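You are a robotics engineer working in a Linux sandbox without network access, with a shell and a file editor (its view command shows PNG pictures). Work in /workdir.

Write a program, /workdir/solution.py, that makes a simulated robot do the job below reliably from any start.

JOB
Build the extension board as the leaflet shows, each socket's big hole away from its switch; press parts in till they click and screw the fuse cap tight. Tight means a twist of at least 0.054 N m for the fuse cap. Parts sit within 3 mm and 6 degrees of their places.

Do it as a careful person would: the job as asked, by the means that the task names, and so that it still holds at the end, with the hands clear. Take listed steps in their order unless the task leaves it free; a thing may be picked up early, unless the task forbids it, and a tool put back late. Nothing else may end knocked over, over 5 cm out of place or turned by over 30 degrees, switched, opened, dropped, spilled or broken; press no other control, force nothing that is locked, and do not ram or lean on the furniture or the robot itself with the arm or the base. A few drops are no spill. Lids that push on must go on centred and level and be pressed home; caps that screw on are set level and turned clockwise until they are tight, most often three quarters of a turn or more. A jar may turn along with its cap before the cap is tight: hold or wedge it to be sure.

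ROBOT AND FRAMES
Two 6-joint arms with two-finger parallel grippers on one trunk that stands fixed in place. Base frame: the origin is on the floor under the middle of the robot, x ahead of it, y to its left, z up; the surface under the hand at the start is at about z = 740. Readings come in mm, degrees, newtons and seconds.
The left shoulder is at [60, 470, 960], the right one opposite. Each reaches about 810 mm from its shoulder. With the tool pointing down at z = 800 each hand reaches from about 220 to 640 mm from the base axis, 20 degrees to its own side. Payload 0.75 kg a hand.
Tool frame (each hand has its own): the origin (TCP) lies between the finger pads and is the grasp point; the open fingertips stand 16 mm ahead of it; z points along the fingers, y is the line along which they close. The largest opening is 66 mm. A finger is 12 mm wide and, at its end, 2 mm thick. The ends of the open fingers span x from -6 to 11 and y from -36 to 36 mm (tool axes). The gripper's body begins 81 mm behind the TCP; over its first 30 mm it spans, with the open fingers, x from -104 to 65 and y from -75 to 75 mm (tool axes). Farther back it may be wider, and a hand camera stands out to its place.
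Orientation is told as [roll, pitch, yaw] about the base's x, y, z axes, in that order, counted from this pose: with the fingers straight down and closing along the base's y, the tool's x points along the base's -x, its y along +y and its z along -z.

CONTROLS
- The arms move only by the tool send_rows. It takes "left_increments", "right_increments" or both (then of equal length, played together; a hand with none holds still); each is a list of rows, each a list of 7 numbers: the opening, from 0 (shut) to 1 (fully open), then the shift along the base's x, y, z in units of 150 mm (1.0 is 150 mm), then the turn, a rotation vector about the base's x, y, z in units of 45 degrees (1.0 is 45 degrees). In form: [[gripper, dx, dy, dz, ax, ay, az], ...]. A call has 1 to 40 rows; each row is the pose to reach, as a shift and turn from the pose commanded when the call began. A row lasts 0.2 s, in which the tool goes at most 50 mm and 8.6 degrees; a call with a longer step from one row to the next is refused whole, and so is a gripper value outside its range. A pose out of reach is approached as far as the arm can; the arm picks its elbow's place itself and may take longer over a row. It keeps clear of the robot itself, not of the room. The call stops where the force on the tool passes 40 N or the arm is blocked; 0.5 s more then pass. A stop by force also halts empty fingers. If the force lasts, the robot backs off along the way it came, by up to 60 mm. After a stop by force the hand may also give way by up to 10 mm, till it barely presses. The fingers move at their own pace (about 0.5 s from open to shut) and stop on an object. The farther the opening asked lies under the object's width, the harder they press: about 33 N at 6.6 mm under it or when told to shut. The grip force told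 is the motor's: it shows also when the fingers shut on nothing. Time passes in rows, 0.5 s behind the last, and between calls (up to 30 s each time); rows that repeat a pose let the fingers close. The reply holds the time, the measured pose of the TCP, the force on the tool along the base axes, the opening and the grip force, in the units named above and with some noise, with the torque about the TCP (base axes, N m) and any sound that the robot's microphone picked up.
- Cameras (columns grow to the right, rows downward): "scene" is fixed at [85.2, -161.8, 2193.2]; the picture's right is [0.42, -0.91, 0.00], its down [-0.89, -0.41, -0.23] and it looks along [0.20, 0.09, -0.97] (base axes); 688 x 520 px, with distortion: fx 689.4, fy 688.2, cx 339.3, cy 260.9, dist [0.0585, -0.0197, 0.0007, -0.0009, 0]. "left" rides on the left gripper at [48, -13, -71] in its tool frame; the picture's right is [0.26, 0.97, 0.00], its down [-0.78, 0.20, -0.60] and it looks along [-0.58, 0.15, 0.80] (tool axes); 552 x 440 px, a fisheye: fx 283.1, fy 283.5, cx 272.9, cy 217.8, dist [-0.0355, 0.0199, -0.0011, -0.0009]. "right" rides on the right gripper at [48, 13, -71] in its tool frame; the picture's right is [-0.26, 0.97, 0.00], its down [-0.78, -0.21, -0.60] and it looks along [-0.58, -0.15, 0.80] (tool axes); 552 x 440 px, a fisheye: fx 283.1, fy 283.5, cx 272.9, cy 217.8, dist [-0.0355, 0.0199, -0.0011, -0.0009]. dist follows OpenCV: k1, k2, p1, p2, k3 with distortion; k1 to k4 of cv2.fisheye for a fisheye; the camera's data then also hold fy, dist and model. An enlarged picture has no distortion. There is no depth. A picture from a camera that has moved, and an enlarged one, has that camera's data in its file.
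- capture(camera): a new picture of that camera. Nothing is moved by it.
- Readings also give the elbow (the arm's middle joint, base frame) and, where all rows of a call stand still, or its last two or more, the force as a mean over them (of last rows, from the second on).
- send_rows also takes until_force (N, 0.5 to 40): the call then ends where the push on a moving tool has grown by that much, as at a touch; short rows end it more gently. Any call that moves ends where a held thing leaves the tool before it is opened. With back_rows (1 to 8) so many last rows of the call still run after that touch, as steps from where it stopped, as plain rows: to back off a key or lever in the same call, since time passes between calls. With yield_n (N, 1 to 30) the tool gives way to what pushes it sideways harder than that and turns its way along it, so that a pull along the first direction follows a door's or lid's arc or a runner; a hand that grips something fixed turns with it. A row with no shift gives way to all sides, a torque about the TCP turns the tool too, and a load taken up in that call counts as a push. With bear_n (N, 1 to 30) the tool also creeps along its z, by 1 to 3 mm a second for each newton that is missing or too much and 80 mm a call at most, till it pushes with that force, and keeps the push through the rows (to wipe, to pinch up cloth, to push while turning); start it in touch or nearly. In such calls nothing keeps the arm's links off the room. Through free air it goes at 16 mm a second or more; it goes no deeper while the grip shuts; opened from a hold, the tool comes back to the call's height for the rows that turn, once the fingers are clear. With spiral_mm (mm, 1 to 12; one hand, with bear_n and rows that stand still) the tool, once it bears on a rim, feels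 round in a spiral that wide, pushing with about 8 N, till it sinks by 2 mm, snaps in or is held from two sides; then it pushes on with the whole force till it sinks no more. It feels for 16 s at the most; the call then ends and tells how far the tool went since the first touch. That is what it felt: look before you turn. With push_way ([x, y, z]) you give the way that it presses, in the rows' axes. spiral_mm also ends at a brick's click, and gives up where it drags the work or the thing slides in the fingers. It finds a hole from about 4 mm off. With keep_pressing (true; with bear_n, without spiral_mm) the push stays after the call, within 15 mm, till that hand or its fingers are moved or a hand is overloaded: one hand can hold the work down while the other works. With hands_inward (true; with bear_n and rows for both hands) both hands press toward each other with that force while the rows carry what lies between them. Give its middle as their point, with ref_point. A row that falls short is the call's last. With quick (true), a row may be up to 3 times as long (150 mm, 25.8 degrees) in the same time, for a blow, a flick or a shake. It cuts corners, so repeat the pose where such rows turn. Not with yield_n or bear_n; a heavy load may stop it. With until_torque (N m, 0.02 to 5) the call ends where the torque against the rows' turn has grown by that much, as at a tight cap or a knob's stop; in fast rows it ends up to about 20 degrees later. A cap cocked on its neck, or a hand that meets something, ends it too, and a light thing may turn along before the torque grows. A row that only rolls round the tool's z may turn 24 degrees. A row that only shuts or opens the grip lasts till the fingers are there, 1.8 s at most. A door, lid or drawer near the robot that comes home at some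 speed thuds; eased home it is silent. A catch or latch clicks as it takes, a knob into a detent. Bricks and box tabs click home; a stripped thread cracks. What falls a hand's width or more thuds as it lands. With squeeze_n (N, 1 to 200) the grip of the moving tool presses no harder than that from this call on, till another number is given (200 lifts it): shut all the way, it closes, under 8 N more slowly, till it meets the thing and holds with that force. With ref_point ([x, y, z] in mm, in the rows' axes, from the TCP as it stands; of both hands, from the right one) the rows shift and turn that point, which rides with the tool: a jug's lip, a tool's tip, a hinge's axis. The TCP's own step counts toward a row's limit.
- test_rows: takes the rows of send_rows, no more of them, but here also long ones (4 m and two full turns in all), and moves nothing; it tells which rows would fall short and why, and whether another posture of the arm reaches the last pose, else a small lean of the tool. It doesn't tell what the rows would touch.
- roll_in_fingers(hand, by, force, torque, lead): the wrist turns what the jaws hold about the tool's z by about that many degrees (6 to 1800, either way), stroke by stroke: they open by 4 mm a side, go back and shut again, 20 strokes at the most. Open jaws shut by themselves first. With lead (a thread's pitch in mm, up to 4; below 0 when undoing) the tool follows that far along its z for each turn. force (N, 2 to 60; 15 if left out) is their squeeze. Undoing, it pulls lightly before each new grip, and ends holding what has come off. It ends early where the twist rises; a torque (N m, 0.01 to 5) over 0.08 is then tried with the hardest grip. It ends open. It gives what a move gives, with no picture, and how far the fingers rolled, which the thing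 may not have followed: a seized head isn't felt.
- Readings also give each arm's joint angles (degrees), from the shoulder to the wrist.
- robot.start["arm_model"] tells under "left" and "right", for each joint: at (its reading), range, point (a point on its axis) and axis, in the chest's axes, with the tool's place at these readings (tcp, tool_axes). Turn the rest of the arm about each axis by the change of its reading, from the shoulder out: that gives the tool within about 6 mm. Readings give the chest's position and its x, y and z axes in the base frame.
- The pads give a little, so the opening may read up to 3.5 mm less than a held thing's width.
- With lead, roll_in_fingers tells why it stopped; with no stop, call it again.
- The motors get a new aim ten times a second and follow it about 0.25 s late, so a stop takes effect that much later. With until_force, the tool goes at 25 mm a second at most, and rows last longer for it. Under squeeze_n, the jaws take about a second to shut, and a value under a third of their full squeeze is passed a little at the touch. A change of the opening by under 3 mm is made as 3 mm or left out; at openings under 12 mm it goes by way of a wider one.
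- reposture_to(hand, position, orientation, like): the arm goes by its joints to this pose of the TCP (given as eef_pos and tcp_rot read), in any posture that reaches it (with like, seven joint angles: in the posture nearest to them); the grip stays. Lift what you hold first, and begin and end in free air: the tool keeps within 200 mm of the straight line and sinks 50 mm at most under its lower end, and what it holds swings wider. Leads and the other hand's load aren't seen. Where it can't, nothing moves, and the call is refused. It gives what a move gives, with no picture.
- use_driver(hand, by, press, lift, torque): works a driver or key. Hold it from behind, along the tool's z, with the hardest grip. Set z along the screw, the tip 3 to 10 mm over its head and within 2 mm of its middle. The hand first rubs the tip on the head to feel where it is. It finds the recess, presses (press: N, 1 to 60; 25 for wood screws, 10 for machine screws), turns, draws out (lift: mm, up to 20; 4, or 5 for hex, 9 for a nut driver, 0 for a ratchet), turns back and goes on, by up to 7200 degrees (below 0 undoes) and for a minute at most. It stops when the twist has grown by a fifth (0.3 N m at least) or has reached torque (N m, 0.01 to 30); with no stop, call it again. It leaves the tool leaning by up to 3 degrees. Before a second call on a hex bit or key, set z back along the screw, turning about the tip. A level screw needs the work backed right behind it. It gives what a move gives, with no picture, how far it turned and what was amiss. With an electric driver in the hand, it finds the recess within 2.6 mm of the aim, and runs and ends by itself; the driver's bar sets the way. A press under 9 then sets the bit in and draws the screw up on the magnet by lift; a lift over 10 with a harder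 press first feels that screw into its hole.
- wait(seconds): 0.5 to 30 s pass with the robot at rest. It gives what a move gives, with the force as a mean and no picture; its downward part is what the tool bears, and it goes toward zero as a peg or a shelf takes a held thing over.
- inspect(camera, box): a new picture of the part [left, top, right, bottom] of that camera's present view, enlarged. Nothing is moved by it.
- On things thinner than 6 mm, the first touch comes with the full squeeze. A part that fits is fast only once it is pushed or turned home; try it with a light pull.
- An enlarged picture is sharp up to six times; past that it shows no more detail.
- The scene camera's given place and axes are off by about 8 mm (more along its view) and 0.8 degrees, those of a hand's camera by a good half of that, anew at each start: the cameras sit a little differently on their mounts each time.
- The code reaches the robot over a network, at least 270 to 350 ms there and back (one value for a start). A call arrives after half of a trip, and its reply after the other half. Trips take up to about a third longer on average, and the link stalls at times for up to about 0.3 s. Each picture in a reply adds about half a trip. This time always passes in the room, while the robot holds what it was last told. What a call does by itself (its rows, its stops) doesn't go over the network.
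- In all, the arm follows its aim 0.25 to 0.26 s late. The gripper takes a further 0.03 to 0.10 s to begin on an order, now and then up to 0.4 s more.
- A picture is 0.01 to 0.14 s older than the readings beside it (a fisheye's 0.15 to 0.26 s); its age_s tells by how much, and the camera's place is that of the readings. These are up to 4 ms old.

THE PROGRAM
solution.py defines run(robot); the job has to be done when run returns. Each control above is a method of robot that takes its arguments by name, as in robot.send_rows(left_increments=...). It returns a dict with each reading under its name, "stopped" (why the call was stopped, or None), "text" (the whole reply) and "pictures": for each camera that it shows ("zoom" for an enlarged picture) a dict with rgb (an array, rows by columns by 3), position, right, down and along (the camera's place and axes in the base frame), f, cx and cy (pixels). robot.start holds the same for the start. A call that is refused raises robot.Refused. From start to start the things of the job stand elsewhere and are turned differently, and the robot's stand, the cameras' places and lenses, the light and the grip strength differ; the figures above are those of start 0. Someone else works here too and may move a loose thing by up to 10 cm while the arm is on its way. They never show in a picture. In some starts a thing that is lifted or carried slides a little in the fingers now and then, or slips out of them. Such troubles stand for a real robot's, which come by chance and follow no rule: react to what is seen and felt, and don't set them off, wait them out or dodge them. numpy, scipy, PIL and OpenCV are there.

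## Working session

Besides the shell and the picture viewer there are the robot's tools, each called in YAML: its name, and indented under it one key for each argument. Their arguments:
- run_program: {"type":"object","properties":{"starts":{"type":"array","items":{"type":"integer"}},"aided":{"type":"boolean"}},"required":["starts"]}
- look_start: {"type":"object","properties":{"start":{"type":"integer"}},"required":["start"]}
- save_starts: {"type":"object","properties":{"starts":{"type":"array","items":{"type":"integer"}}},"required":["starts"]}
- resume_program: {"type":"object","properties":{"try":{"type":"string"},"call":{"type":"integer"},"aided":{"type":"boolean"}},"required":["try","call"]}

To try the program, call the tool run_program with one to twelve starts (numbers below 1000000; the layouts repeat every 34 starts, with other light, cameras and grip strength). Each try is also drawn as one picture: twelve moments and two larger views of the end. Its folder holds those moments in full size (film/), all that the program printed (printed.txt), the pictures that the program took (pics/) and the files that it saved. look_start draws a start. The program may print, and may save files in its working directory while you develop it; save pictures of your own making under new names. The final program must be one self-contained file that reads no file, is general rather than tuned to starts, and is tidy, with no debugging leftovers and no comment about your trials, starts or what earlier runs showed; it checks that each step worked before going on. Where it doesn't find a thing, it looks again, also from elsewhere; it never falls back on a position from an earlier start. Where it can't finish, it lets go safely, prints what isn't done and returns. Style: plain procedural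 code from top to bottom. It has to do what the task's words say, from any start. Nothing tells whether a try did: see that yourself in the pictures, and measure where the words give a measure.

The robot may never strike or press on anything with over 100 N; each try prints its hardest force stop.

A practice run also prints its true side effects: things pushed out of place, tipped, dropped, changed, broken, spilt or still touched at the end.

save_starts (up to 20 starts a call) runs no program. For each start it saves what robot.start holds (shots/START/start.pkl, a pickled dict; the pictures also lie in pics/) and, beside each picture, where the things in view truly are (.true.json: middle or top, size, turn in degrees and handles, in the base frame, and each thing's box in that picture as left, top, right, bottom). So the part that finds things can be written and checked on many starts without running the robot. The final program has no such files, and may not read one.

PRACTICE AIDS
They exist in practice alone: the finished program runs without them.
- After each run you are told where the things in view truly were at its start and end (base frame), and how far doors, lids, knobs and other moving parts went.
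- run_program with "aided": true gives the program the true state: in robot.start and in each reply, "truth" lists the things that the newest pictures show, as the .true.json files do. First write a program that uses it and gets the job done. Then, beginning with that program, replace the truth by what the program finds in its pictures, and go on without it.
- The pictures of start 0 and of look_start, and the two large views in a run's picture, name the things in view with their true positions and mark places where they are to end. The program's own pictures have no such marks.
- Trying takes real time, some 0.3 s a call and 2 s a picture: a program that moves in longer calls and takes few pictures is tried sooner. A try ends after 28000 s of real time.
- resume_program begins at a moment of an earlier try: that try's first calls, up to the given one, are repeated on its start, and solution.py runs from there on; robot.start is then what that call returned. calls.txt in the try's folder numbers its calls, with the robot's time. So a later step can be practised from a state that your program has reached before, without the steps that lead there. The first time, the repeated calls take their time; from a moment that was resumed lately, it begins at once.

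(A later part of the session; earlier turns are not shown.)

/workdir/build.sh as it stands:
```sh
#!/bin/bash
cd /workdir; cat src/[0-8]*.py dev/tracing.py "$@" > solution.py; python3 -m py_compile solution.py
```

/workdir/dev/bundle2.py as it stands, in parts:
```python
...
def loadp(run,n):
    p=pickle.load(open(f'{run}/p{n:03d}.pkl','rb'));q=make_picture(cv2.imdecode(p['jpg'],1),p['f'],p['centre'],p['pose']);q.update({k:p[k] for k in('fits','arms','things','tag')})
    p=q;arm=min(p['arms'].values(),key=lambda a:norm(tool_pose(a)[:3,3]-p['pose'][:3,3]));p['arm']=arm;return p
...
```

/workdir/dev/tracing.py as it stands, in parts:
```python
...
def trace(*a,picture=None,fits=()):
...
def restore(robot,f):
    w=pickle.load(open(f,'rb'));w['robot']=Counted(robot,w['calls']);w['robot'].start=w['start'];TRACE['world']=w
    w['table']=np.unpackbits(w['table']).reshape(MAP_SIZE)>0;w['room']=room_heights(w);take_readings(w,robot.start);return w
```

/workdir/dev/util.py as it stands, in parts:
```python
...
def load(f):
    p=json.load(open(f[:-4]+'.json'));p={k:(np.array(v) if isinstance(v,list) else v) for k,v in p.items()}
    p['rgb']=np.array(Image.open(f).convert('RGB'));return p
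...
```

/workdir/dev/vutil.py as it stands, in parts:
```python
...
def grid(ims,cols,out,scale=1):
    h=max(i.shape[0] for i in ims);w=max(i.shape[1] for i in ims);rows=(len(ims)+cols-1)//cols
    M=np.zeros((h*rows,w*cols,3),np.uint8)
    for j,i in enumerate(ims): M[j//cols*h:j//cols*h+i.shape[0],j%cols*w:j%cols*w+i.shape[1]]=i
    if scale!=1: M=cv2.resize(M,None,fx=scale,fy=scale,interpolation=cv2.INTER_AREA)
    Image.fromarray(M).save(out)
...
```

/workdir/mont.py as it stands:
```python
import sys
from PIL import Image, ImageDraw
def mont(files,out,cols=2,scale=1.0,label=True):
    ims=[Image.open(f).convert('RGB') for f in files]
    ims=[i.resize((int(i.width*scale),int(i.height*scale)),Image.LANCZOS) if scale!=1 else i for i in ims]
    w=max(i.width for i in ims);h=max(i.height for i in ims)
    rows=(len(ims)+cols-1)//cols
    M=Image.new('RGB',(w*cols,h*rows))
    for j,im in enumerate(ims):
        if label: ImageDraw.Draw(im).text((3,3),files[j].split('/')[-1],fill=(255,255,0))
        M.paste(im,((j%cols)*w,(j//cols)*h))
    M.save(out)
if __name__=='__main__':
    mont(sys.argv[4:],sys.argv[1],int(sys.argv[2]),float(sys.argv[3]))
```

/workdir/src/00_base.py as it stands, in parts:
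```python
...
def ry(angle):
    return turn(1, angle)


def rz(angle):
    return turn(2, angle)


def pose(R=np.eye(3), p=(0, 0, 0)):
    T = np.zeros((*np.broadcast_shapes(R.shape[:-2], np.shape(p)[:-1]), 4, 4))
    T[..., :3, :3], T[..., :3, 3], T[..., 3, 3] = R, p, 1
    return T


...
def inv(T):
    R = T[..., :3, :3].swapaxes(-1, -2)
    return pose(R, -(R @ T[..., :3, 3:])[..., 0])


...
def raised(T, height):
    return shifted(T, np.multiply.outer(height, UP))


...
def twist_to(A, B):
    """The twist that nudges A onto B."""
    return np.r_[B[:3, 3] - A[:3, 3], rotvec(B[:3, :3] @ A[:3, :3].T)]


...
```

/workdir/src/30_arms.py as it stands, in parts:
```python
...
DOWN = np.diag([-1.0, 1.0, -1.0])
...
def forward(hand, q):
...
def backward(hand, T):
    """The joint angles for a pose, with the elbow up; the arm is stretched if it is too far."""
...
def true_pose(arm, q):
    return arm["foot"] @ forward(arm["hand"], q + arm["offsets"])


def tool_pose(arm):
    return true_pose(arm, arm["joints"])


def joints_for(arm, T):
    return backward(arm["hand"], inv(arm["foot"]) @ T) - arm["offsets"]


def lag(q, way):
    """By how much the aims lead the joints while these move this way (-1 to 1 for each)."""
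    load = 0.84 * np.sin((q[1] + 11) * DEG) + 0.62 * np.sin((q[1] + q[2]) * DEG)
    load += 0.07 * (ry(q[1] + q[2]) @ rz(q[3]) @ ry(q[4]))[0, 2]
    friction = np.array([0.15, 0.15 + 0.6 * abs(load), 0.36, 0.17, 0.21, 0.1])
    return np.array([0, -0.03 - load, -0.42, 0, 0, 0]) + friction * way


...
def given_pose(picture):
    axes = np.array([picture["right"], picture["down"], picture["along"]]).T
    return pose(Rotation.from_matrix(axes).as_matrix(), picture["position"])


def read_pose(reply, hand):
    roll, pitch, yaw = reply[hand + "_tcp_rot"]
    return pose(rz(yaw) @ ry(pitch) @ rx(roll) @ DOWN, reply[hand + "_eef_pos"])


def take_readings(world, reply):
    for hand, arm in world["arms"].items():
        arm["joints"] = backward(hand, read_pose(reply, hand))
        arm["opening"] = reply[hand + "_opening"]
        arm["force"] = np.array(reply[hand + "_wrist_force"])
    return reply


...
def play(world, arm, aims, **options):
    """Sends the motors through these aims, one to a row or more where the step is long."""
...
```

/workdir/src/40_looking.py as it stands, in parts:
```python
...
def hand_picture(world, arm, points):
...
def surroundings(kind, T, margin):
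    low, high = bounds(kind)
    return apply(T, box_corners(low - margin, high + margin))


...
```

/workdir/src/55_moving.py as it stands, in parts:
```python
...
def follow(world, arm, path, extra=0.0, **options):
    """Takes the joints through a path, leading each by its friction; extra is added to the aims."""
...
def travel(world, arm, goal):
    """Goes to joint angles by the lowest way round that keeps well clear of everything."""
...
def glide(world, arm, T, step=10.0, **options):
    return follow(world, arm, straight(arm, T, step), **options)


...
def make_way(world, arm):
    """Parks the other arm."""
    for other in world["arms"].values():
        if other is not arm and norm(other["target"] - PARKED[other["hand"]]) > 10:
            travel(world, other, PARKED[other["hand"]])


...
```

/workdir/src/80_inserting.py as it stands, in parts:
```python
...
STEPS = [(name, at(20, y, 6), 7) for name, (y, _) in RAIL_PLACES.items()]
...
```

```bash
cd /workdir; cut -c1-190 runs/017_start0/printed.txt | head -110
```

```text
[('shell', array([442.,  10., 740.])), ('cover', array([ 646., -257.,  740.])), ('frame', array([560., 424., 740.])), ('block', array([587., -33., 740.])), ('live rail', array([250., 253., 7
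===== 0 live rail
[62] plan live rail left True 2.8 [414.58  -9.96 746.  ] tilts [5, 5] 
[65] look live rail [(0.79)] [-1.12  5.27 -0.91  0.25 -0.57 -0.37] #1
[68] ROBOT send_rows left hand out of reach, approached as far as the arm can: row 7 (row 7: the arm would meet the robot's body; short by 4.0 mm and 0.0 degrees)
[68] at grasp [-0.48 -0.71  4.83 -0.1   0.11 -0.56] [ 0.7 -0.7  2.1] 
[70] ROBOT send_rows left hand out of reach, approached as far as the arm can: row 1 (row 1: the arm would meet the robot's body; short by 4.0 mm and 0.0 degrees)
[70] shut 6.8 7.7 [ 0.99 -1.39  4.48 -0.4  -0.08 -0.48] [-1.   1.   9.4] 
[72] ROBOT send_rows left hand out of reach, approached as far as the arm can: row 1 (row 1: the arm would meet the robot's body; short by 3.0 mm and 0.0 degrees)
[73] in hand live rail 0.76 [-1.36  0.46  1.01 -0.99 -0.91 -0.11] #2
[76] in hand live rail 0.71 [ 4.24 -1.22 -0.72  4.21 -0.32  0.02] #3
[76] board 0.76 [-0.08 -0.22 -0.14  0.11 -0.06  0.05] #4
[79] arrive True [ 0.07 -0.1  -0.24 -0.19  0.13  0.13] 
[80] in hand live rail 0.82 [-2.01 -0.06  0.22  0.22 -1.53  0.25] #5
[80] board 0.8 [-0.33 -0.1  -0.27  0.31  0.25 -0.06] #6
[85] arrive False [ 0.85 -0.24  2.19 -0.1  -0.26  0.2 ] 
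CHECKPOINT above0 85
[86] 4 [-1.05  0.23  3.44  0.31  0.02 -0.56] [-1.   0.8  4.1] 
[87] 2.5 [-1.05  0.13  3.24  0.31  0.02 -0.56] [-0.8  0.8  4.2] 
[88] -1 [-0.85 -0.17  2.84  0.31  0.02 -0.56] [-3.   5.2 10.2] 
[89] 3 [-0.21 -1.22  2.59  0.   -0.21 -0.37] [-0.1  1.9 14.6] 
[90] 6 [-0.28 -1.21  2.52  0.1  -0.21 -0.36] [-5.2  7.8 16.3] 
[91] 0 [-0.11 -1.22  2.59  0.   -0.21 -0.37] [-2.8  4.1 11.3] 
[94] board 0.8 [-0.94  1.12  0.22 -0.16 -0.58 -0.3 ] #7
[95] look live rail [(0.89)] [-0.36 -0.34 -1.34 -0.66  1.01 -0.03] #8
CHECKPOINT done0 95
===== 1 neutral rail
[95] plan neutral rail left True 0.5 [440.22  -9.59 745.99] tilts [15, 15] 
[97] look neutral rail [(0.9)] [ 0.52  6.28  0.56 -0.34  1.05 -0.25] #9
[100] at grasp [-0.4   0.7   0.23  0.09 -0.07 -0.26] [-0.9  0.   1.2] 
[101] shut 10.6 7.7 [-1.47  1.17 -0.43  0.29  0.21  0.  ] [-2.4  2.1  3.5] 
[103] in hand neutral rail 0.83 [-0.57  0.49  0.67 -0.08 -1.2   0.08] #10
[105] in hand neutral rail 0.8 [-1.35  0.25  0.74  0.12 -1.76  0.21] #11
[105] board 0.72 [-0.68  0.76 -0.4  -0.22 -0.22  0.04] #12
[106] arrive True [-0.23  0.22 -0.54 -0.09 -0.12  0.05] 
[107] in hand neutral rail 0.74 [ 1.58 -1.48 -4.28  2.34  4.33 -0.02] #13
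[107] board 0.83 [-0.13 -0.68  0.34 -0.13 -0.59 -0.02] #14
[111] arrive True [ 0.06  0.39 -0.27 -0.    0.07  0.13] 
CHECKPOINT above1 111
[112] 4 [ 0.66 -0.06  5.63 -0.12 -0.03  0.32] [-2.   2.6  6.1] 
[113] 2.5 [ 0.72 -0.17  5.61 -0.22 -0.03  0.31] [-1.7  2.7  6.8] 
[114] -1 [ 0.87 -0.91  5.87 -0.42 -0.13  0.32] [-3.2  4.8  9.1] 
[115] 3 [ 1.15 -1.33  5.74 -0.52 -0.14  0.32] [-2.4  3.6 12.3] 
[116] 6 [ 1.19 -1.45  5.59 -0.41 -0.41  0.2 ] [-2.2  2.4 16.2] 
[117] 0 [ 1.3  -1.6   5.45 -0.41 -0.12  0.14] [-3.5  5.9  9.6] 
[120] board 0.69 [ 0.47  0.75  0.52 -0.11  0.13 -0.01] #15
[121] look neutral rail [(0.68)] [-2.12  0.33  2.5   0.21  0.15  1.5 ] #16
CHECKPOINT done1 121
===== 2 earth rail
[121] plan earth rail left True 1.3 [466.88  -9.17 746.95] tilts [10, 10] 
[123] look earth rail [(0.95)] [ 0.51  8.09 -1.16  1.13  0.18 -0.02] #17
[126] at grasp [-1.14 -0.31 -0.25  0.1   0.21 -0.07] [ 0.6 -0.5  2.4] 
[127] shut 10.6 7.7 [-0.66 -0.45 -0.66  0.04  0.07  0.  ] [0.5 0.3 6.9] 
[129] in hand earth rail 0.72 [ 2.39  0.03 -2.29  1.    1.82 -0.33] #18
[132] in hand earth rail 0.74 [ 1.09 -0.58 -0.58  3.02 -0.28 -0.59] #19
[132] board 0.63 [-0.31 -0.76  0.48  0.15 -0.18 -0.07] #20
[135] arrive True [-0.34 -0.25 -0.22 -0.1   0.08 -0.02] 
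[136] in hand earth rail 0.86 [-1.96  1.4   1.72 -4.34  0.2   0.9 ] #21
[136] board 0.53 [-0.33 -0.3  -0.62 -0.32  0.46 -0.41] #22
[141] arrive False [ 0.89 -0.28  0.25 -0.1   0.   -0.02] 
CHECKPOINT above2 141
[142] 4 [ 0.79 -0.39  6.23 -0.22  0.02 -0.06] [0.  1.2 2.8] 
[143] 2.5 [ 0.58 -1.5   5.4  -0.31 -0.06 -0.35] [ 1.  -0.8  3.7] 
[144] -1 [ 0.83 -1.91  3.49 -0.41 -0.15 -0.44] [-1.3  2.8  3.5] 
[145] 3 [ 0.88 -1.52  1.5  -0.42 -0.14 -0.37] [-2.9  2.4  5.2] 
[146] 6 [ 0.92 -1.8   1.4  -0.32 -0.73 -0.34] [ 6.9 -6.6 11.5] 
[147] 0 [ 0.48 -1.55  1.63 -0.41 -0.41 -0.62] [-0.7  0.7  4.7] 
[150] board 0.51 [0.6  0.97 0.35 0.83 0.12 0.47] #23
[151] look earth rail [(0.84)] [-3.11  0.16  2.18 -0.28  0.12 -1.98] #24
CHECKPOINT done2 151
===== 3 surge guard
[151] plan surge guard right False 4.2 [272.41 -19.52 740.  ] tilts [10, 10] 
[154] look surge guard [(0.82)] [-5.46 -2.29 -0.38 -0.2   0.02  0.17] #25
[158] at grasp [-0.29 -0.61 -0.7  -0.32  0.17  0.24] [1.1 0.1 1.6] 
[159] shut 38.8 40 [-0.28 -0.51 -0.76 -0.14  0.03  0.13] [3.2 1.9 9.1] 
[161] in hand surge guard 0.97 [-0.31  0.6  -0.97 -0.19  0.48  0.23] #26
[163] in hand surge guard 0.93 [-0.08 -0.18  0.39  0.01  0.48  0.19] #27
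[165] put down [ 0.07 -0.7  -1.25 -0.17  0.15  0.21] [-1.1 -3.7  7.2] 
[167] plan surge guard left True 0.0 [441.88 119.15 747.89] tilts [0, 1] 
[170] look surge guard [(0.91)] [-1.2   1.26 -0.73  0.    0.16  0.48] #28
[173] at grasp [-1.24  1.81 -1.39  0.48  0.5  -0.17] [-0.7  2.4  0.8] 
[174] shut 38.8 40 [-0.79  1.07 -1.91  0.29  0.35  0.01] [ 2.6 -2.1  8. ] 
[176] in hand surge guard 0.74 [ 4.11  0.46 -1.75 -0.45 -0.24 -0.5 ] #29
[178] in hand surge guard 0.81 [0.22 0.12 0.15 0.18 0.05 0.2 ] #30
[178] board 0.67 [-0.08 -0.7  -2.07 -0.17  0.14  0.02] #31
[183] arrive False [-0.54  0.18 -1.55  0.22  0.11  0.04] 
[184] in hand surge guard 0.87 [ 1.99  0.52 -1.45 -0.    4.37 -0.34] #32
[184] board 0.68 [ 0.   -0.27  0.16  0.17  0.43 -0.18] #33
[189] arrive False [-1.33 -0.61 -1.14  0.03 -0.1  -0.08] 
CHECKPOINT above3 189
[190] 3 [-1.46 -0.28  6.85  0.03  0.11 -0.1 ] [-4.6  3.7 11.7] 
[191] 2.0 [-1.36 -0.28  6.85  0.03  0.1  -0.  ] [-5.7  5.2 12.6] 
[192] -1 [-1.26 -0.38  6.75  0.03  0.1  -0.  ] [-6.1  6.8 15.8] 
[193] 3 [-1.   -0.7   6.22 -0.07  0.1  -0.01] [-3.8  3.1 18.7] 
[194] 6 [-0.9  -0.92  5.83 -0.08  0.   -0.  ] [-4.2  2.9 21.9] 
[195] 10 [-0.91 -1.02  5.43 -0.08  0.   -0.01] [-7.4  5.7 24. ] 
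[196] 15 [-0.87 -1.08  5.24  0.03  0.11 -0.11] [-6.9  5.4 26.5] 
[197] 20 [-0.73 -1.19  5.08  0.13  0.   -0.09] [-1.9  1.3 33.6] 
[198] 25 [-0.85 -1.41  5.14  0.33 -0.21 -0.16] [-4.3  3.3 38.1] 
[199] ROBOT send_rows stopped in row 2 (left hand): the force on the tool passed its limit at 41 N (the readings are from after the stop); the commanded pose is now the measured one
[199] 30 [-1.14 -1.2   5.84  0.34 -0.2  -0.26] [-1.8  1.5  1.8] 
[201] 0 [ 0.   -2.38  6.01 -0.17 -0.3  -0.07] [-5.2  4.6 14.6] 
[204] board 0.64 [ 0.4  -0.03  0.3  -0.12  0.11  0.07] #34
[205] look surge guard [(0.76)] [-3.06 -3.88  5.47  0.69  0.15 -0.41] #35
CHECKPOINT done3 205
===== 4 frame
[205] plan frame left True 1.0 [440.33  10.04 769.65] tilts [5, 5] 
[207] look frame [(0.19)] [ 1.31  3.43  0.16 -0.04 -0.19 -0.15] #36
Traceback (most recent call last):
```

```bash
cd /workdir; R=runs/017_start0; python3 mont.py v/a.png 3 0.85 $R/o011.jpg $R/o012.jpg $R/o013.jpg $R/o014.jpg $R/o015.jpg $R/o016.jpg;  python3 mont.py v/b.png 3 0.85 $R/o029.jpg $R/o030.jpg $R/o031.jpg $R/o032.jpg $R/o033.jpg $R/o035.jpg
```

```text
(no output)
```

View /workdir/v/a.png

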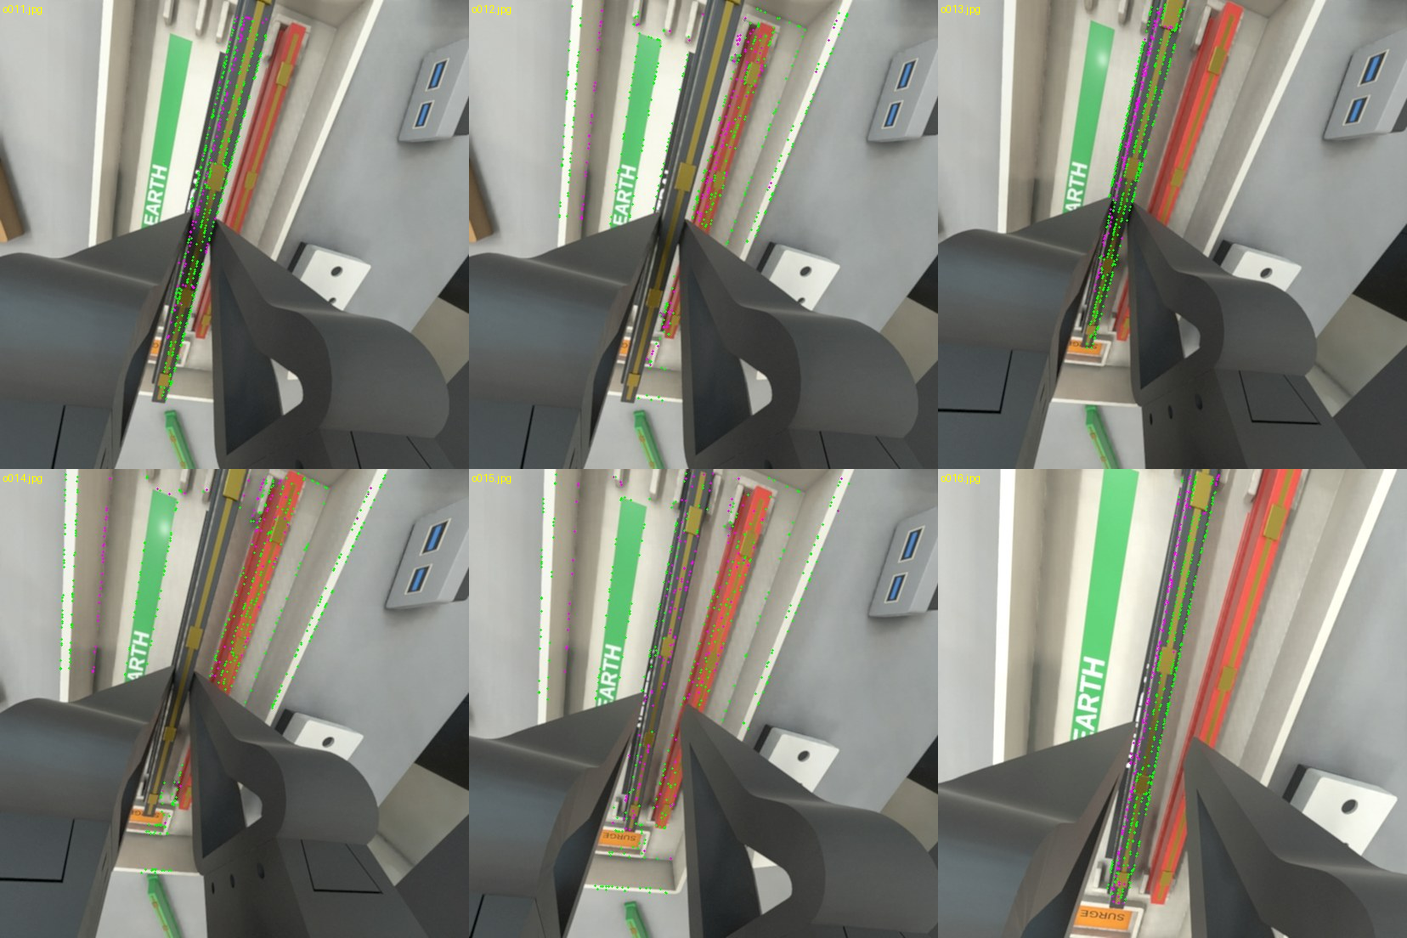

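View /workdir/v/b.png

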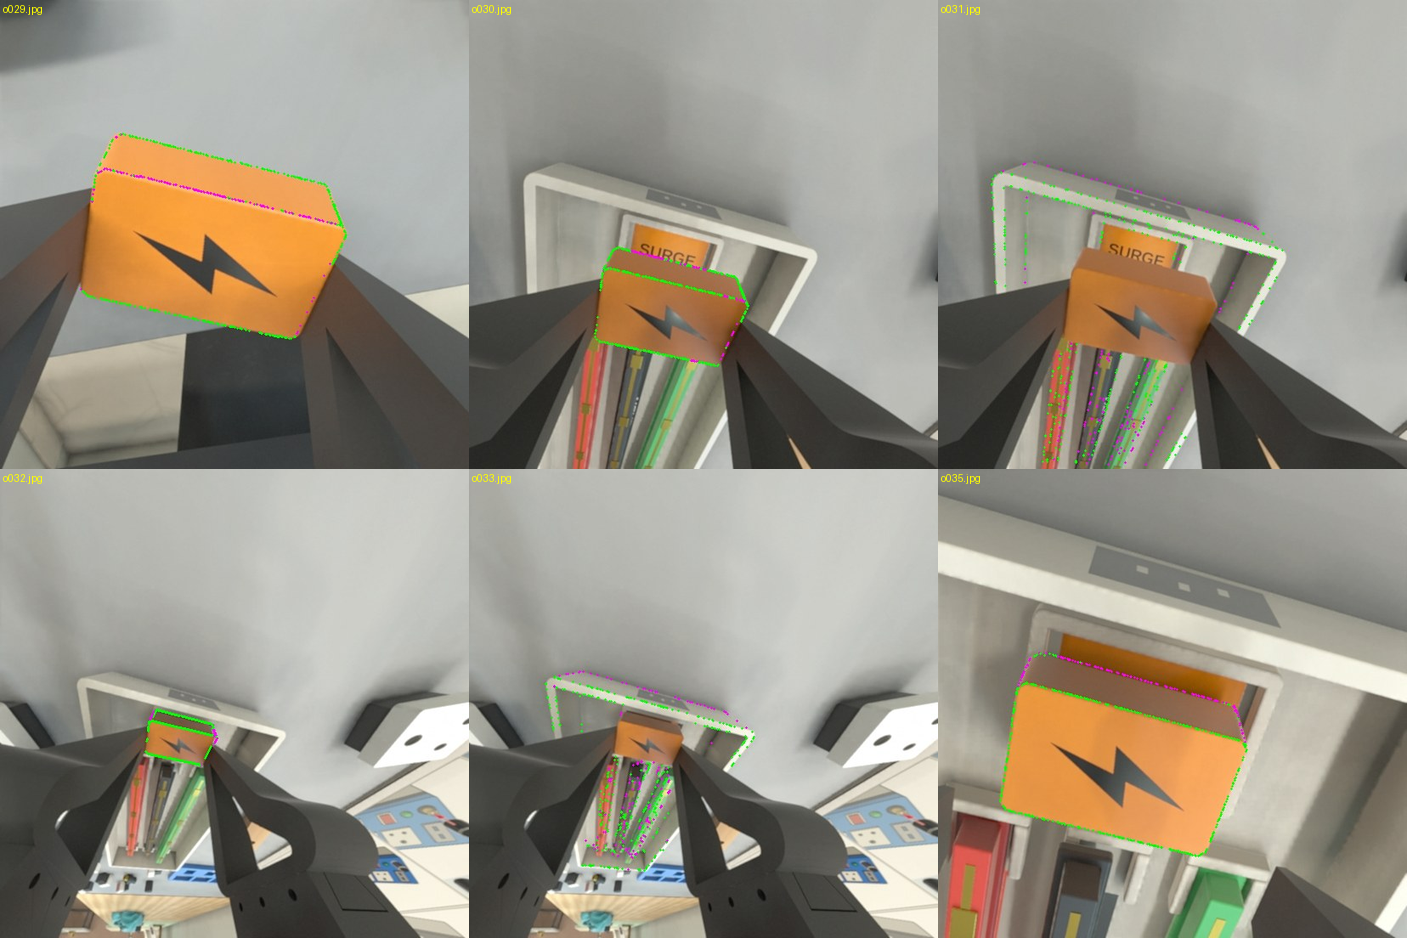

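```bash
cd /workdir; cat > dev/v1.py <<'EOF'
exec(open('dev/bundle2.py').read())
R='runs/015_start0'
ims=[]
for n in (52,54,18,20,31,33,59,62):
    p=loadp(R,n);im=(255*(p['rgb']/255.)**.7).astype(np.uint8)
    c=np.array(im.shape[1::-1])//2
    ims.append(cv2.resize(im[max(c[1]-200,0):c[1]+200,max(c[0]-200,0):c[0]+200],None,fx=1,fy=1))
grid(ims,4,'v/a.png')
EOF
python3 dev/v1.py
```

```text
(no output)
```

View /workdir/v/a.png

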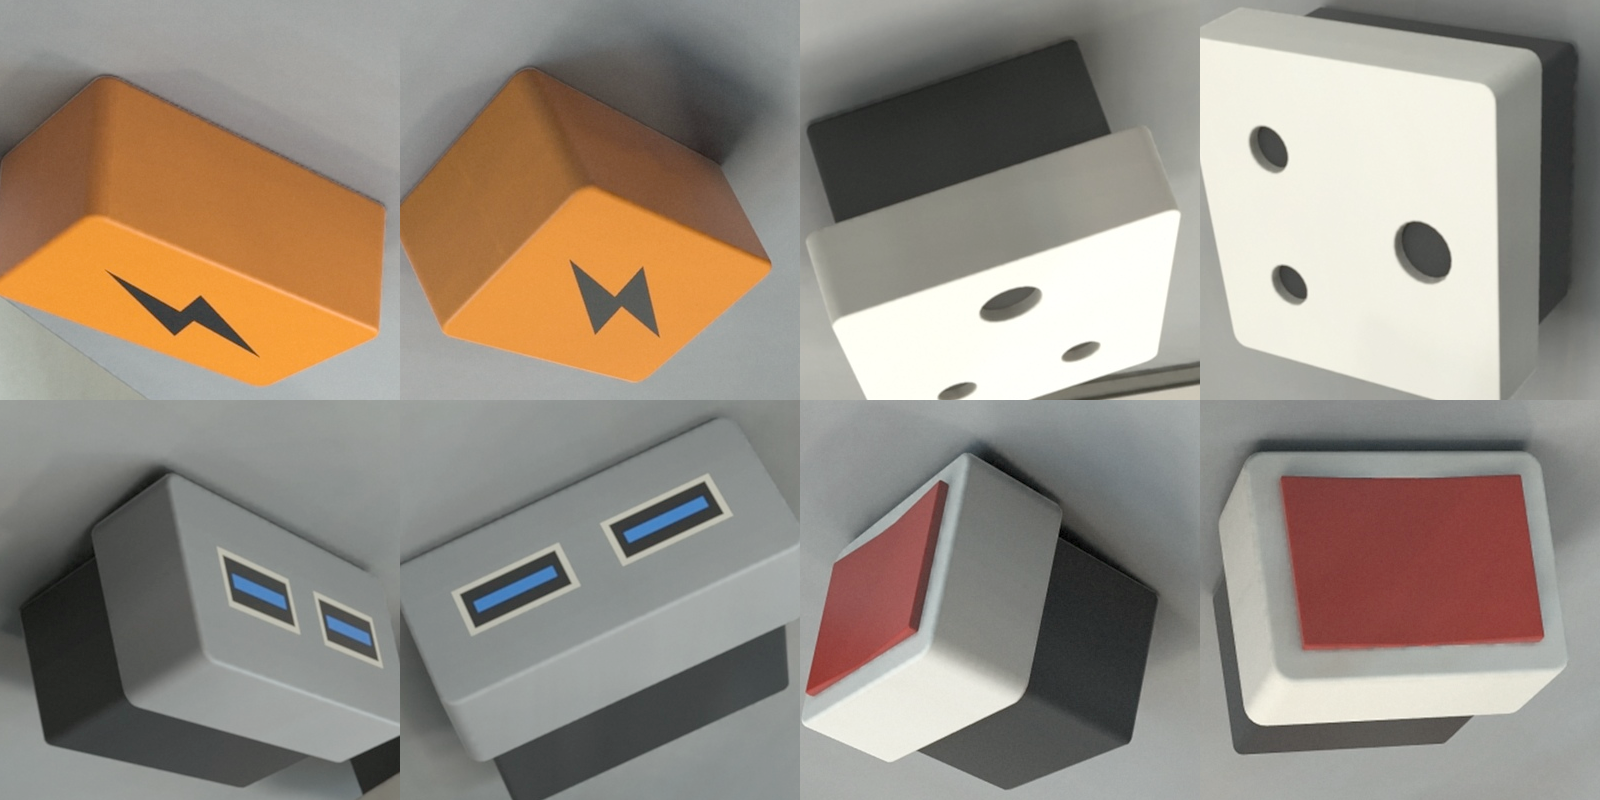

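```bash
cd /workdir; cat > dev/e13.py <<'EOF'
def run(robot):
    world=restore(robot,'/workdir/runs/017_start0/ck_above3.pkl');arm=world['arms']['left']
    T0=tool_pose(arm)
    r=take_readings(world,world['robot'].send_rows(left_increments=[[0,0,0,0,0,0,0]]*3,bear_n=10,spiral_mm=5,push_way=[0,0,-1]))
    print(r['text']);print(twist_to(T0,tool_pose(arm)),[k for k in r])
    r=take_readings(world,world['robot'].send_rows(left_increments=[[0,0,0,0,0,0,0]]*10,bear_n=25,push_way=[0,0,-1]))
    print(r['time_s'],twist_to(T0,tool_pose(arm)),arm['force'])
    r=take_readings(world,world['robot'].send_rows(left_increments=[[0,0,0,0,0,0,0]]*3))
    print(r['time_s'],twist_to(T0,tool_pose(arm)),arm['force'])
    r=take_readings(world,world['robot'].send_rows(left_increments=[[46/66,0,0,0,0,0,0]]*3+[[46/66,0,0,.05*k,0,0,0] for k in range(1,7)]))
    pic=hand_picture(world,arm,surroundings('surge guard',world['board']['pose']@STEPS[3][1],15));trace('x',picture=pic)
EOF
./build.sh dev/e13.py
```

```text
(no output)
```

resume_program:
  try: "017_start0"
  call: 189

```text
start 0: the program ran to its end; ended at 509 s after 5 calls; force stops 1, the hardest at 40 N; side effects: xb shell is still touched; picture: runs/018_start0/film.png
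truly, at the start (base frame, mm): board shell middle [438.0, 24.0, 757.0], turned -91.0 degrees; earth rail middle [377.0, 322.0, 748.0], turned -67.0 degrees; neutral rail middle [305.0, 364.0, 748.0], turned 87.0 degrees; live rail middle [247.0, 272.0, 748.0], turned 89.0 degrees; surge guard middle [242.0, -253.0, 748.0], turned 26.0 degrees; grid frame middle [564.0, 444.0, 746.0], turned -69.0 degrees; socket module middle [594.0, 174.0, 754.0], turned 115.0 degrees; switch module middle [458.0, -195.0, 751.0], turned 3.0 degrees; socket module middle [311.0, 103.0, 754.0], turned -75.0 degrees; switch module middle [285.0, -402.0, 751.0], turned 12.0 degrees; socket module middle [333.0, 35.0, 754.0], turned 176.0 degrees; switch module middle [342.0, -306.0, 751.0], turned 134.0 degrees; socket module middle [325.0, -158.0, 754.0], turned 103.0 degrees; switch module middle [387.0, -382.0, 751.0], turned -23.0 degrees; charging module middle [303.0, -91.0, 751.0], turned -168.0 degrees; pilot lamp middle [556.0, 267.0, 747.0], turned 33.0 degrees
truly, at the end (base frame, mm): board shell middle [432.0, 27.0, 757.0], turned -89.0 degrees; earth rail middle [455.0, 8.0, 758.0], turned 89.0 degrees; neutral rail middle [430.0, 7.0, 758.0], turned -88.0 degrees; live rail middle [405.0, 7.0, 754.0], turned -89.0 degrees; cartridge fuse middle [596.0, -76.0, 760.0], turned -77.0 degrees; surge guard middle [430.0, 134.0, 757.0], turned 89.0 degrees; grid frame middle [564.0, 444.0, 746.0], turned -69.0 degrees; socket module middle [594.0, 174.0, 754.0], turned 115.0 degrees; switch module middle [458.0, -195.0, 751.0], turned 3.0 degrees; socket module middle [311.0, 103.0, 754.0], turned -75.0 degrees; switch module middle [285.0, -402.0, 751.0], turned 12.0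 degrees; socket module middle [333.0, 35.0, 754.0], turned 176.0 degrees; switch module middle [342.0, -306.0, 751.0], turned 134.0 degrees; socket module middle [325.0, -158.0, 754.0], turned 103.0 degrees; switch module middle [387.0, -382.0, 751.0], turned -23.0 degrees; charging module middle [303.0, -91.0, 751.0], turned -168.0 degrees
[190] ROBOT send_rows the left tool went since the first touch: [-6.8, 1.1, -0.5]
time_s: 503.4
left_eef_pos: [428.6, 124.9, 775.9]
left_tcp_rot: [-0.6, -9.6, -84.9]
left_wrist_force: [-0.3, -0.9, 11.7]
left_mean force: [1.23, -0.16, 9.79]
left_moment: [0.11, -0.03, -0.01]
left_opening: 38.8
left_gripper_force: 33.4
left_joint angles: [40.3, 40.5, 0.0, 85.6, 9.6, 47.9, -50.8]
left_elbow: [243.0, 315.0, 1150.1]
right_eef_pos: [29.7, -237.5, 1010.6]
right_tcp_rot: [-0.3, 0.1, 97.2]
right_wrist_force: [-1.2, -0.5, -0.9]
right_mean force: [0.0, 0.53, -0.08]
right_moment: [0.0, 0.03, 0.04]
right_opening: 50.9
right_gripper_force: 0.1
right_joint angles: [97.7, -22.8, 0.0, 122.2, -0.3, 80.6, 0.4]
right_elbow: [68.0, -531.2, 1259.9]
left joints allow a turn about the tool's z of: [120.0, -220.0]
the left tool went since the first touch: [-6.8, 1.1, -0.5]
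chest position: [0.0, -0.1, 960.0]
chest axes: [[1.0, 0.0, 0.0001], [0.0, 1.0, 0.0001], [-0.0001, -0.0001, 1.0]]
[-6.96  1.2  -1.39 -1.31 -0.92  0.88] ['stopped', 'text', 'time_s', 'left_eef_pos', 'left_tcp_rot', 'left_wrist_force', 'left_mean force', 'left_moment', 'left_opening', 'left_gripper_force', 'left_joint angles', 'left_elbow', 'right_eef_pos', 'right_tcp_rot', 'right_wrist_force', 'right_mean force', 'right_moment', 'right_opening', 'right_gripper_force', 'right_joint angles', 'right_elbow', "left joints allow a turn about the tool's z of", 'the left tool went since the first touch', 'chest position', 'chest axes', 'pictures']
506.2 [-5.68  1.49 -2.64 -1.51 -0.77  0.56] [-6.5  5.3 26.7]
507.6 [-5.68  1.49 -2.64 -1.51 -0.77  0.56] [-7.2  5.8 27.1]
[193] ROBOT send_rows stopped in row 1 (left hand): the force on the tool passed its limit at 40 N (the readings are from after the stop); the commanded pose is now the measured one
[194] x #1
```

```bash
cd /workdir; cat > dev/e14.py <<'EOF'
def run(robot):
    world=restore(robot,'/workdir/runs/013_start0/ck_cal.pkl');make_way(world,world['arms']['left']);arm=world['arms']['left']
    np.set_printoptions(precision=2,suppress=True,linewidth=220,floatmode='fixed',sign=' ')
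    for p,R in (((272,-19,860),rz(90)),((440,120,860),rz(-85)@ry(10)),((480,-60,860),ry(-25)@rz(0)),((330,300,860),rz(180))):
        T=pose(R@DOWN,p);q=joints_for(arm,T);print('POSE',q,'rise',joints_for(arm,raised(T,8))-q)
        travel(world,arm,joints_for(arm,raised(T,40)))
        def show(tag): print(tag,arm['joints']-arm['target'],twist_to(true_pose(arm,arm['target']),tool_pose(arm))[:3],arm['way'].round(1))
        show('travel ')
        rise=joints_for(arm,raised(T,8))-q;rise=np.where(rise<0,-1,1)*np.maximum(np.abs(rise),.4)
        for k in range(3):
            follow(world,arm,q+rise*np.array([1,1,1,.75,.5,.3,.15,.05,0])[:,None]);show('arrive ')
        for k in range(2): take_readings(world,world['robot'].wait(seconds=3));show('wait   ')
        for k in range(1,4): glide(world,arm,raised(T,-4*k),2);show('down   ')
        glide(world,arm,raised(T,-30),4);show('down18 ')
        for k in range(2):
            follow(world,arm,q+rise*np.array([1,1,1,.9,.8,.7,.6,.5,.4,.3,.25,.2,.15,.1,.05,0])[:,None]);show('slow   ')
        follow(world,arm,q-rise*np.array([1,1,1,.75,.5,.3,.15,.05,0])[:,None]);show('below  ')
EOF
./build.sh dev/e14.py
```

```text
(no output)
```

resume_program:
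  try: "013_start0"
  call: 62

```text
start 0: the program ran to its end; ended at 372 s after 53 calls; force stops 0; side effects: none; picture: runs/019_start0/film.png
truly, at the start (base frame, mm): board shell middle [438.0, 24.0, 757.0], turned -91.0 degrees; earth rail middle [377.0, 322.0, 748.0], turned -67.0 degrees; neutral rail middle [305.0, 364.0, 748.0], turned 87.0 degrees; live rail middle [247.0, 272.0, 748.0], turned 89.0 degrees; surge guard middle [242.0, -253.0, 748.0], turned 26.0 degrees; grid frame middle [564.0, 444.0, 746.0], turned -69.0 degrees; socket module middle [594.0, 174.0, 754.0], turned 115.0 degrees; switch module middle [458.0, -195.0, 751.0], turned 3.0 degrees; socket module middle [311.0, 103.0, 754.0], turned -75.0 degrees; switch module middle [285.0, -402.0, 751.0], turned 12.0 degrees; socket module middle [333.0, 35.0, 754.0], turned 176.0 degrees; switch module middle [342.0, -306.0, 751.0], turned 134.0 degrees; socket module middle [325.0, -158.0, 754.0], turned 103.0 degrees; switch module middle [387.0, -382.0, 751.0], turned -23.0 degrees; charging module middle [303.0, -91.0, 751.0], turned -168.0 degrees; pilot lamp middle [556.0, 267.0, 747.0], turned 33.0 degrees
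truly, at the end (base frame, mm): board shell middle [438.0, 24.0, 757.0], turned -91.0 degrees; earth rail middle [377.0, 322.0, 748.0], turned -67.0 degrees; neutral rail middle [305.0, 364.0, 748.0], turned 87.0 degrees; live rail middle [247.0, 272.0, 748.0], turned 89.0 degrees; cartridge fuse middle [596.0, -76.0, 760.0], turned -77.0 degrees; surge guard middle [242.0, -253.0, 748.0], turned 26.0 degrees; grid frame middle [564.0, 444.0, 746.0], turned -69.0 degrees; socket module middle [594.0, 174.0, 754.0], turned 115.0 degrees; switch module middle [458.0, -195.0, 751.0], turned 3.0 degrees; socket module middle [311.0, 103.0, 754.0], turned -75.0 degrees; switch module middle [285.0, -402.0, 751.0], turned 12.0 degrees; socket module middle [333.0, 35.0, 754.0], turned 176.0 degrees; switch module middle [342.0, -306.0, 751.0], turned 134.0 degrees; socket module middle [325.0, -158.0, 754.0], turned 103.0 degrees; switch module middle [387.0, -382.0, 751.0], turned -23.0 degrees; charging module middle [303.0, -91.0, 751.0], turned -168.0 degrees
00 -1.00 -1.00]
arrive  [ 0.06 -0.05  0.09 -0.16 -0.27 -0.25] [ 0.47 -0.58  0.06] [-1.00  1.00 -1.00  1.00 -1.00 -1.00]
wait    [ 0.03  0.16  0.09 -0.13 -0.21 -0.16] [ 0.04 -0.19 -2.30] [-1.00  1.00 -1.00  1.00 -1.00 -1.00]
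wait    [ 0.04 -1.90  4.35 -0.04 -2.34 -0.75] [ 0.03 -0.01 -2.93] [-1.00  1.00 -1.00  1.00 -1.00 -1.00]
down    [ 0.02 -0.57  1.74 -0.12 -1.14 -0.29] [ 0.02 -0.49 -3.26] [-1.00  1.00 -1.00  1.00 -1.00 -1.00]
down    [ 0.03 -1.03  1.99 -0.17 -1.22 -0.27] [ 0.15 -1.02  0.51] [-1.00  1.00 -1.00  1.00 -1.00 -1.00]
down    [-0.02 -3.19  3.22  0.01 -1.72 -0.71] [ 1.34 -3.20 18.11] [-1.00  1.00 -1.00  1.00 -1.00 -1.00]
down18  [ 0.03 -8.65  5.99  0.21 -2.88 -0.62] [ 5.02 -7.78 64.96] [-1.00  1.00 -1.00  1.00 -1.00 -1.00]
slow    [-0.01 -0.16  0.09  0.08 -0.33 -0.20] [ 0.69 -0.96  1.62] [-1.00  1.00 -1.00  1.00 -1.00 -1.00]
slow    [-0.01 -6.09  4.50  0.25 -2.26 -0.75] [ 3.08 -4.49 44.02] [-1.00  1.00 -1.00  1.00 -1.00 -1.00]
below   [-0.03 -3.00  1.69 -0.07 -0.49  0.03] [ 0.65 -2.43 24.09] [ 1.00 -1.00  1.00 -1.00  1.00  1.00]
POSE [-28.31   2.93 128.26  -5.56  46.69 149.31] rise [ 0.01 -1.09 -0.57  0.02  1.66 -0.01]
travel  [-0.05  0.10 -0.32  0.00  0.00 -0.42] [ 1.50 -1.18  0.84] [ 1.00 -1.00  1.00 -1.00 -1.00  1.00]
arrive  [ 0.18 -0.20 -0.03 -0.04 -0.06  0.01] [ 1.10  0.32  1.19] [-1.00  1.00  1.00 -1.00 -1.00  1.00]
arrive  [ 0.13  0.04 -0.00 -0.14 -0.24  0.15] [ 0.87 -0.10 -0.21] [-1.00  1.00  1.00 -1.00 -1.00  1.00]
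arrive  [ 0.00 -0.05 -0.19  0.20  0.04 -0.33] [ 1.39 -0.16  1.04] [-1.00  1.00  1.00 -1.00 -1.00  1.00]
wait    [-0.01 -0.03 -0.09  0.24  0.04 -0.37] [ 0.70  0.26  0.47] [-1.00  1.00  1.00 -1.00 -1.00  1.00]
wait    [ 0.00  0.01 -0.01  0.16  0.01 -0.30] [ 0.19  0.37 -0.03] [-1.00  1.00  1.00 -1.00 -1.00  1.00]
down    [-0.06 -0.06 -0.19  0.26  0.10 -0.39] [ 1.13 -0.26  1.07] [-1.00  1.00  1.00 -1.00 -1.00  1.00]
down    [-0.01 -0.02 -0.28  0.12  0.24 -0.09] [ 1.12 -0.35  1.17] [-1.00  1.00  1.00 -1.00 -1.00  1.00]
down    [-0.09  0.04 -0.26  0.12  0.08 -0.11] [ 1.23 -0.90  0.77] [-1.00  1.00  1.00 -1.00 -1.00  1.00]
down18  [-0.02  0.03 -0.21 -0.32  0.14  0.40] [ 0.45 -1.24  0.60] [-1.00  1.00  1.00 -1.00 -1.00  1.00]
slow    [-0.03  0.06 -0.07  0.10 -0.10 -0.09] [ 0.66 -0.26 -0.06] [-1.00  1.00  1.00 -1.00 -1.00  1.00]
slow    [ 0.04 -0.08  0.07  0.13 -0.33 -0.12] [ 0.93  0.09  0.12] [-1.00  1.00  1.00 -1.00 -1.00  1.00]
below   [-0.01  0.13 -0.10  0.12  0.23  0.11] [-0.20  0.42 -0.31] [ 1.00 -1.00 -1.00  1.00  1.00 -1.00]
```

```bash
cd /workdir; head -32 runs/019_start0/printed.txt
```

```text
POSE [ -65.25   36.89   73.08   -5.14   67.68 -157.97] rise [ 0.00 -0.58 -0.58  0.00  1.16 -0.00]
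travel  [ 0.07  0.19 -0.12 -0.14 -0.03  0.03] [ 0.32 -0.40 -1.11] [ 1.00  1.00 -1.00 -1.00 -1.00 -1.00]
arrive  [ 0.04  0.05 -0.17  0.01  0.00 -0.27] [ 0.66 -0.57  0.38] [-1.00  1.00  1.00 -1.00 -1.00  1.00]
arrive  [ 0.09 -0.14  0.20 -0.04 -0.24  0.03] [ 0.64  0.24  0.26] [-1.00  1.00  1.00 -1.00 -1.00  1.00]
arrive  [ 0.01  0.06 -0.15  0.05  0.08 -0.11] [ 0.39 -0.26  0.20] [-1.00  1.00  1.00 -1.00 -1.00  1.00]
wait    [ 0.02  0.14 -0.10 -0.02  0.09 -0.07] [ 0.09  0.06 -0.70] [-1.00  1.00  1.00 -1.00 -1.00  1.00]
wait    [-0.05  0.22 -0.08  0.02  0.07 -0.15] [-0.40  0.06 -1.58] [-1.00  1.00  1.00 -1.00 -1.00  1.00]
down    [-0.04 -0.12  0.09 -0.02 -0.08 -0.08] [-0.38 -0.15  0.58] [-1.00  1.00  1.00 -1.00 -1.00  1.00]
down    [-0.05  0.01 -0.16 -0.03  0.05 -0.05] [-0.25 -0.84  0.68] [-1.00  1.00  1.00 -1.00 -1.00  1.00]
down    [-0.03  0.05 -0.04 -0.12  0.03  0.05] [-0.62 -0.30 -0.22] [-1.00  1.00  1.00 -1.00 -1.00  1.00]
down18  [-0.02 -0.08 -0.04 -0.15  0.02  0.17] [-0.53 -0.57  0.89] [-1.00  1.00  1.00 -1.00 -1.00  1.00]
slow    [-0.07 -0.19  0.14  0.07 -0.20 -0.28] [-0.22 -0.39  0.98] [-1.00  1.00  1.00 -1.00 -1.00  1.00]
slow    [ 0.06 -0.03  0.19 -0.00 -0.26 -0.12] [ 0.45  0.24 -0.62] [-1.00  1.00  1.00 -1.00 -1.00  1.00]
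below   [ 0.05  0.25 -0.30 -0.04  0.41  0.14] [ 0.12  0.38 -0.78] [ 1.00 -1.00 -1.00  1.00  1.00 -1.00]
POSE [-42.85  39.56  69.03   1.34  76.83  37.73] rise [ 0.01 -0.56 -0.58 -0.02  1.14  0.13]
travel  [-0.03 -0.07  0.03  0.15  0.08 -0.11] [-0.06  0.39  0.58] [ 1.00  0.90 -1.00  1.00  1.00  1.00]
arrive  [ 0.12  0.16 -0.25 -0.18  0.15  0.11] [ 0.60  0.02 -0.22] [-1.00  1.00  1.00  1.00 -1.00 -1.00]
arrive  [ 0.16  0.04 -0.22 -0.17  0.10  0.05] [ 0.99  0.11  0.67] [-1.00  1.00  1.00  1.00 -1.00 -1.00]
arrive  [ 0.15 -0.20  0.16 -0.12 -0.32  0.14] [ 0.98  0.19  0.85] [-1.00  1.00  1.00  1.00 -1.00 -1.00]
wait    [ 0.12 -0.15  0.28 -0.13 -0.35  0.21] [ 0.39  0.41 -0.14] [-1.00  1.00  1.00  1.00 -1.00 -1.00]
wait    [ 0.09 -0.11  0.41  0.06 -0.43  0.02] [ 0.33  0.99 -1.07] [-1.00  1.00  1.00  1.00 -1.00 -1.00]
down    [ 0.00 -0.15  0.27  0.06 -0.39 -0.01] [ 0.32 -0.02 -0.10] [-1.00  1.00  1.00  1.00 -1.00 -1.00]
down    [ 0.04 -0.15  0.15  0.06 -0.28  0.08] [ 0.70  0.09  0.50] [-1.00  1.00  1.00  1.00 -1.00 -1.00]
down    [-0.00 -0.11  0.21  0.05 -0.37  0.17] [ 0.39 -0.21 -0.10] [-1.00  1.00  1.00  1.00 -1.00 -1.00]
down18  [-0.01 -0.12  0.12  0.00 -0.29  0.39] [ 0.40 -0.51  0.38] [-1.00  1.00  1.00  1.00 -1.00 -1.00]
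slow    [ 0.03  0.15 -0.20  0.02  0.21 -0.03] [ 0.25  0.21 -0.25] [-1.00  1.00  1.00  1.00 -1.00 -1.00]
slow    [ 0.09  0.05 -0.15 -0.03  0.04 -0.05] [ 0.82  0.10  0.31] [-1.00  1.00  1.00  1.00 -1.00 -1.00]
below   [-0.01  0.12  0.05  0.07  0.21  0.00] [-0.71  0.93 -1.11] [ 1.00 -1.00 -1.00 -1.00  1.00  1.00]
POSE [-56.01  70.97  11.14  15.76  81.89 -58.63] rise [ 0.00 -0.74  0.00 -0.03  0.69  0.27]
travel  [-0.04 -3.23  7.16  0.06 -3.23 -0.99] [-1.53  1.37 -3.94] [-1.00  1.00 -1.00  1.00  1.00 -1.00]
arrive  [ 0.21  0.12  0.09 -0.32 -0.29 -0.15] [ 1.32  0.47 -2.04] [-1.00  1.00 -1.00  1.00 -1.00 -1.00]
arrive  [ 0.12 -4.95  3.73 -0.18 -1.66 -0.42] [ 2.42 -3.07 34.73] [-1.00  1.00 -1.00  1.00 -1.00 -1.00]
```

```bash
cd /workdir; cat > dev/e15.py <<'EOF'
def run(robot):
    world=restore(robot,'/workdir/runs/013_start0/ck_cal.pkl');make_way(world,world['arms']['left']);arm=world['arms']['left']
    np.set_printoptions(precision=2,suppress=True,linewidth=220,floatmode='fixed',sign=' ')
    log=[]
    def rec(tag,pic=True):
        r=world['robot'].last;j=np.array(r['left_joint angles'])[[0,1,3,4,5,6]]*(-1,1,1,-1,1,-1)
        c=None
        if pic:
            z=world['robot'].inspect(camera='left',box=[200,200,230,230]);z=world['robot'].capture(camera='left');c=given_pose(z['pictures']['left'])
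        log.append((tag,r['time_s'],arm['target'].copy(),arm['aim'].copy(),j,read_pose(r,'left'),c,arm['camera']))
    for p,R in (((440,120,860),rz(-85)@ry(10)),((330,300,860),rz(180))):
        T=pose(R@DOWN,p);q=joints_for(arm,T)
        travel(world,arm,joints_for(arm,raised(T,40)))
        rise=joints_for(arm,raised(T,8))-q;rise=np.where(rise<0,-1,1)*np.maximum(np.abs(rise),.4)
        for k in range(3):
            follow(world,arm,q+rise*np.array([1,1,1,.75,.5,.3,.15,.05,0,0])[:,None]);rec('arrive')
            play(world,arm,[q+lag(q,0)]*2);rec('release',False)
            for i in range(3): take_readings(world,world['robot'].wait(seconds=2));rec('wait',i==2)
    pickle.dump(log,open('log.pkl','wb'))
EOF
./build.sh dev/e15.py; cat > dev/a9.py <<'EOF'
exec(open('dev/vutil.py').read())
np.set_printoptions(precision=2,suppress=True,linewidth=220,floatmode='fixed',sign=' ')
for tag,t,q,aim,j,T,c,cam in pickle.load(open(sorted(glob.glob('runs/*/log.pkl'))[-1],'rb')):
    print('%-7s'%tag,j-q,backward('left',T)-q,(T-forward('left',q))[:3,3],'' if c is None else backward('left',c@inv(cam))-q)
EOF
```

```text
(no output)
```

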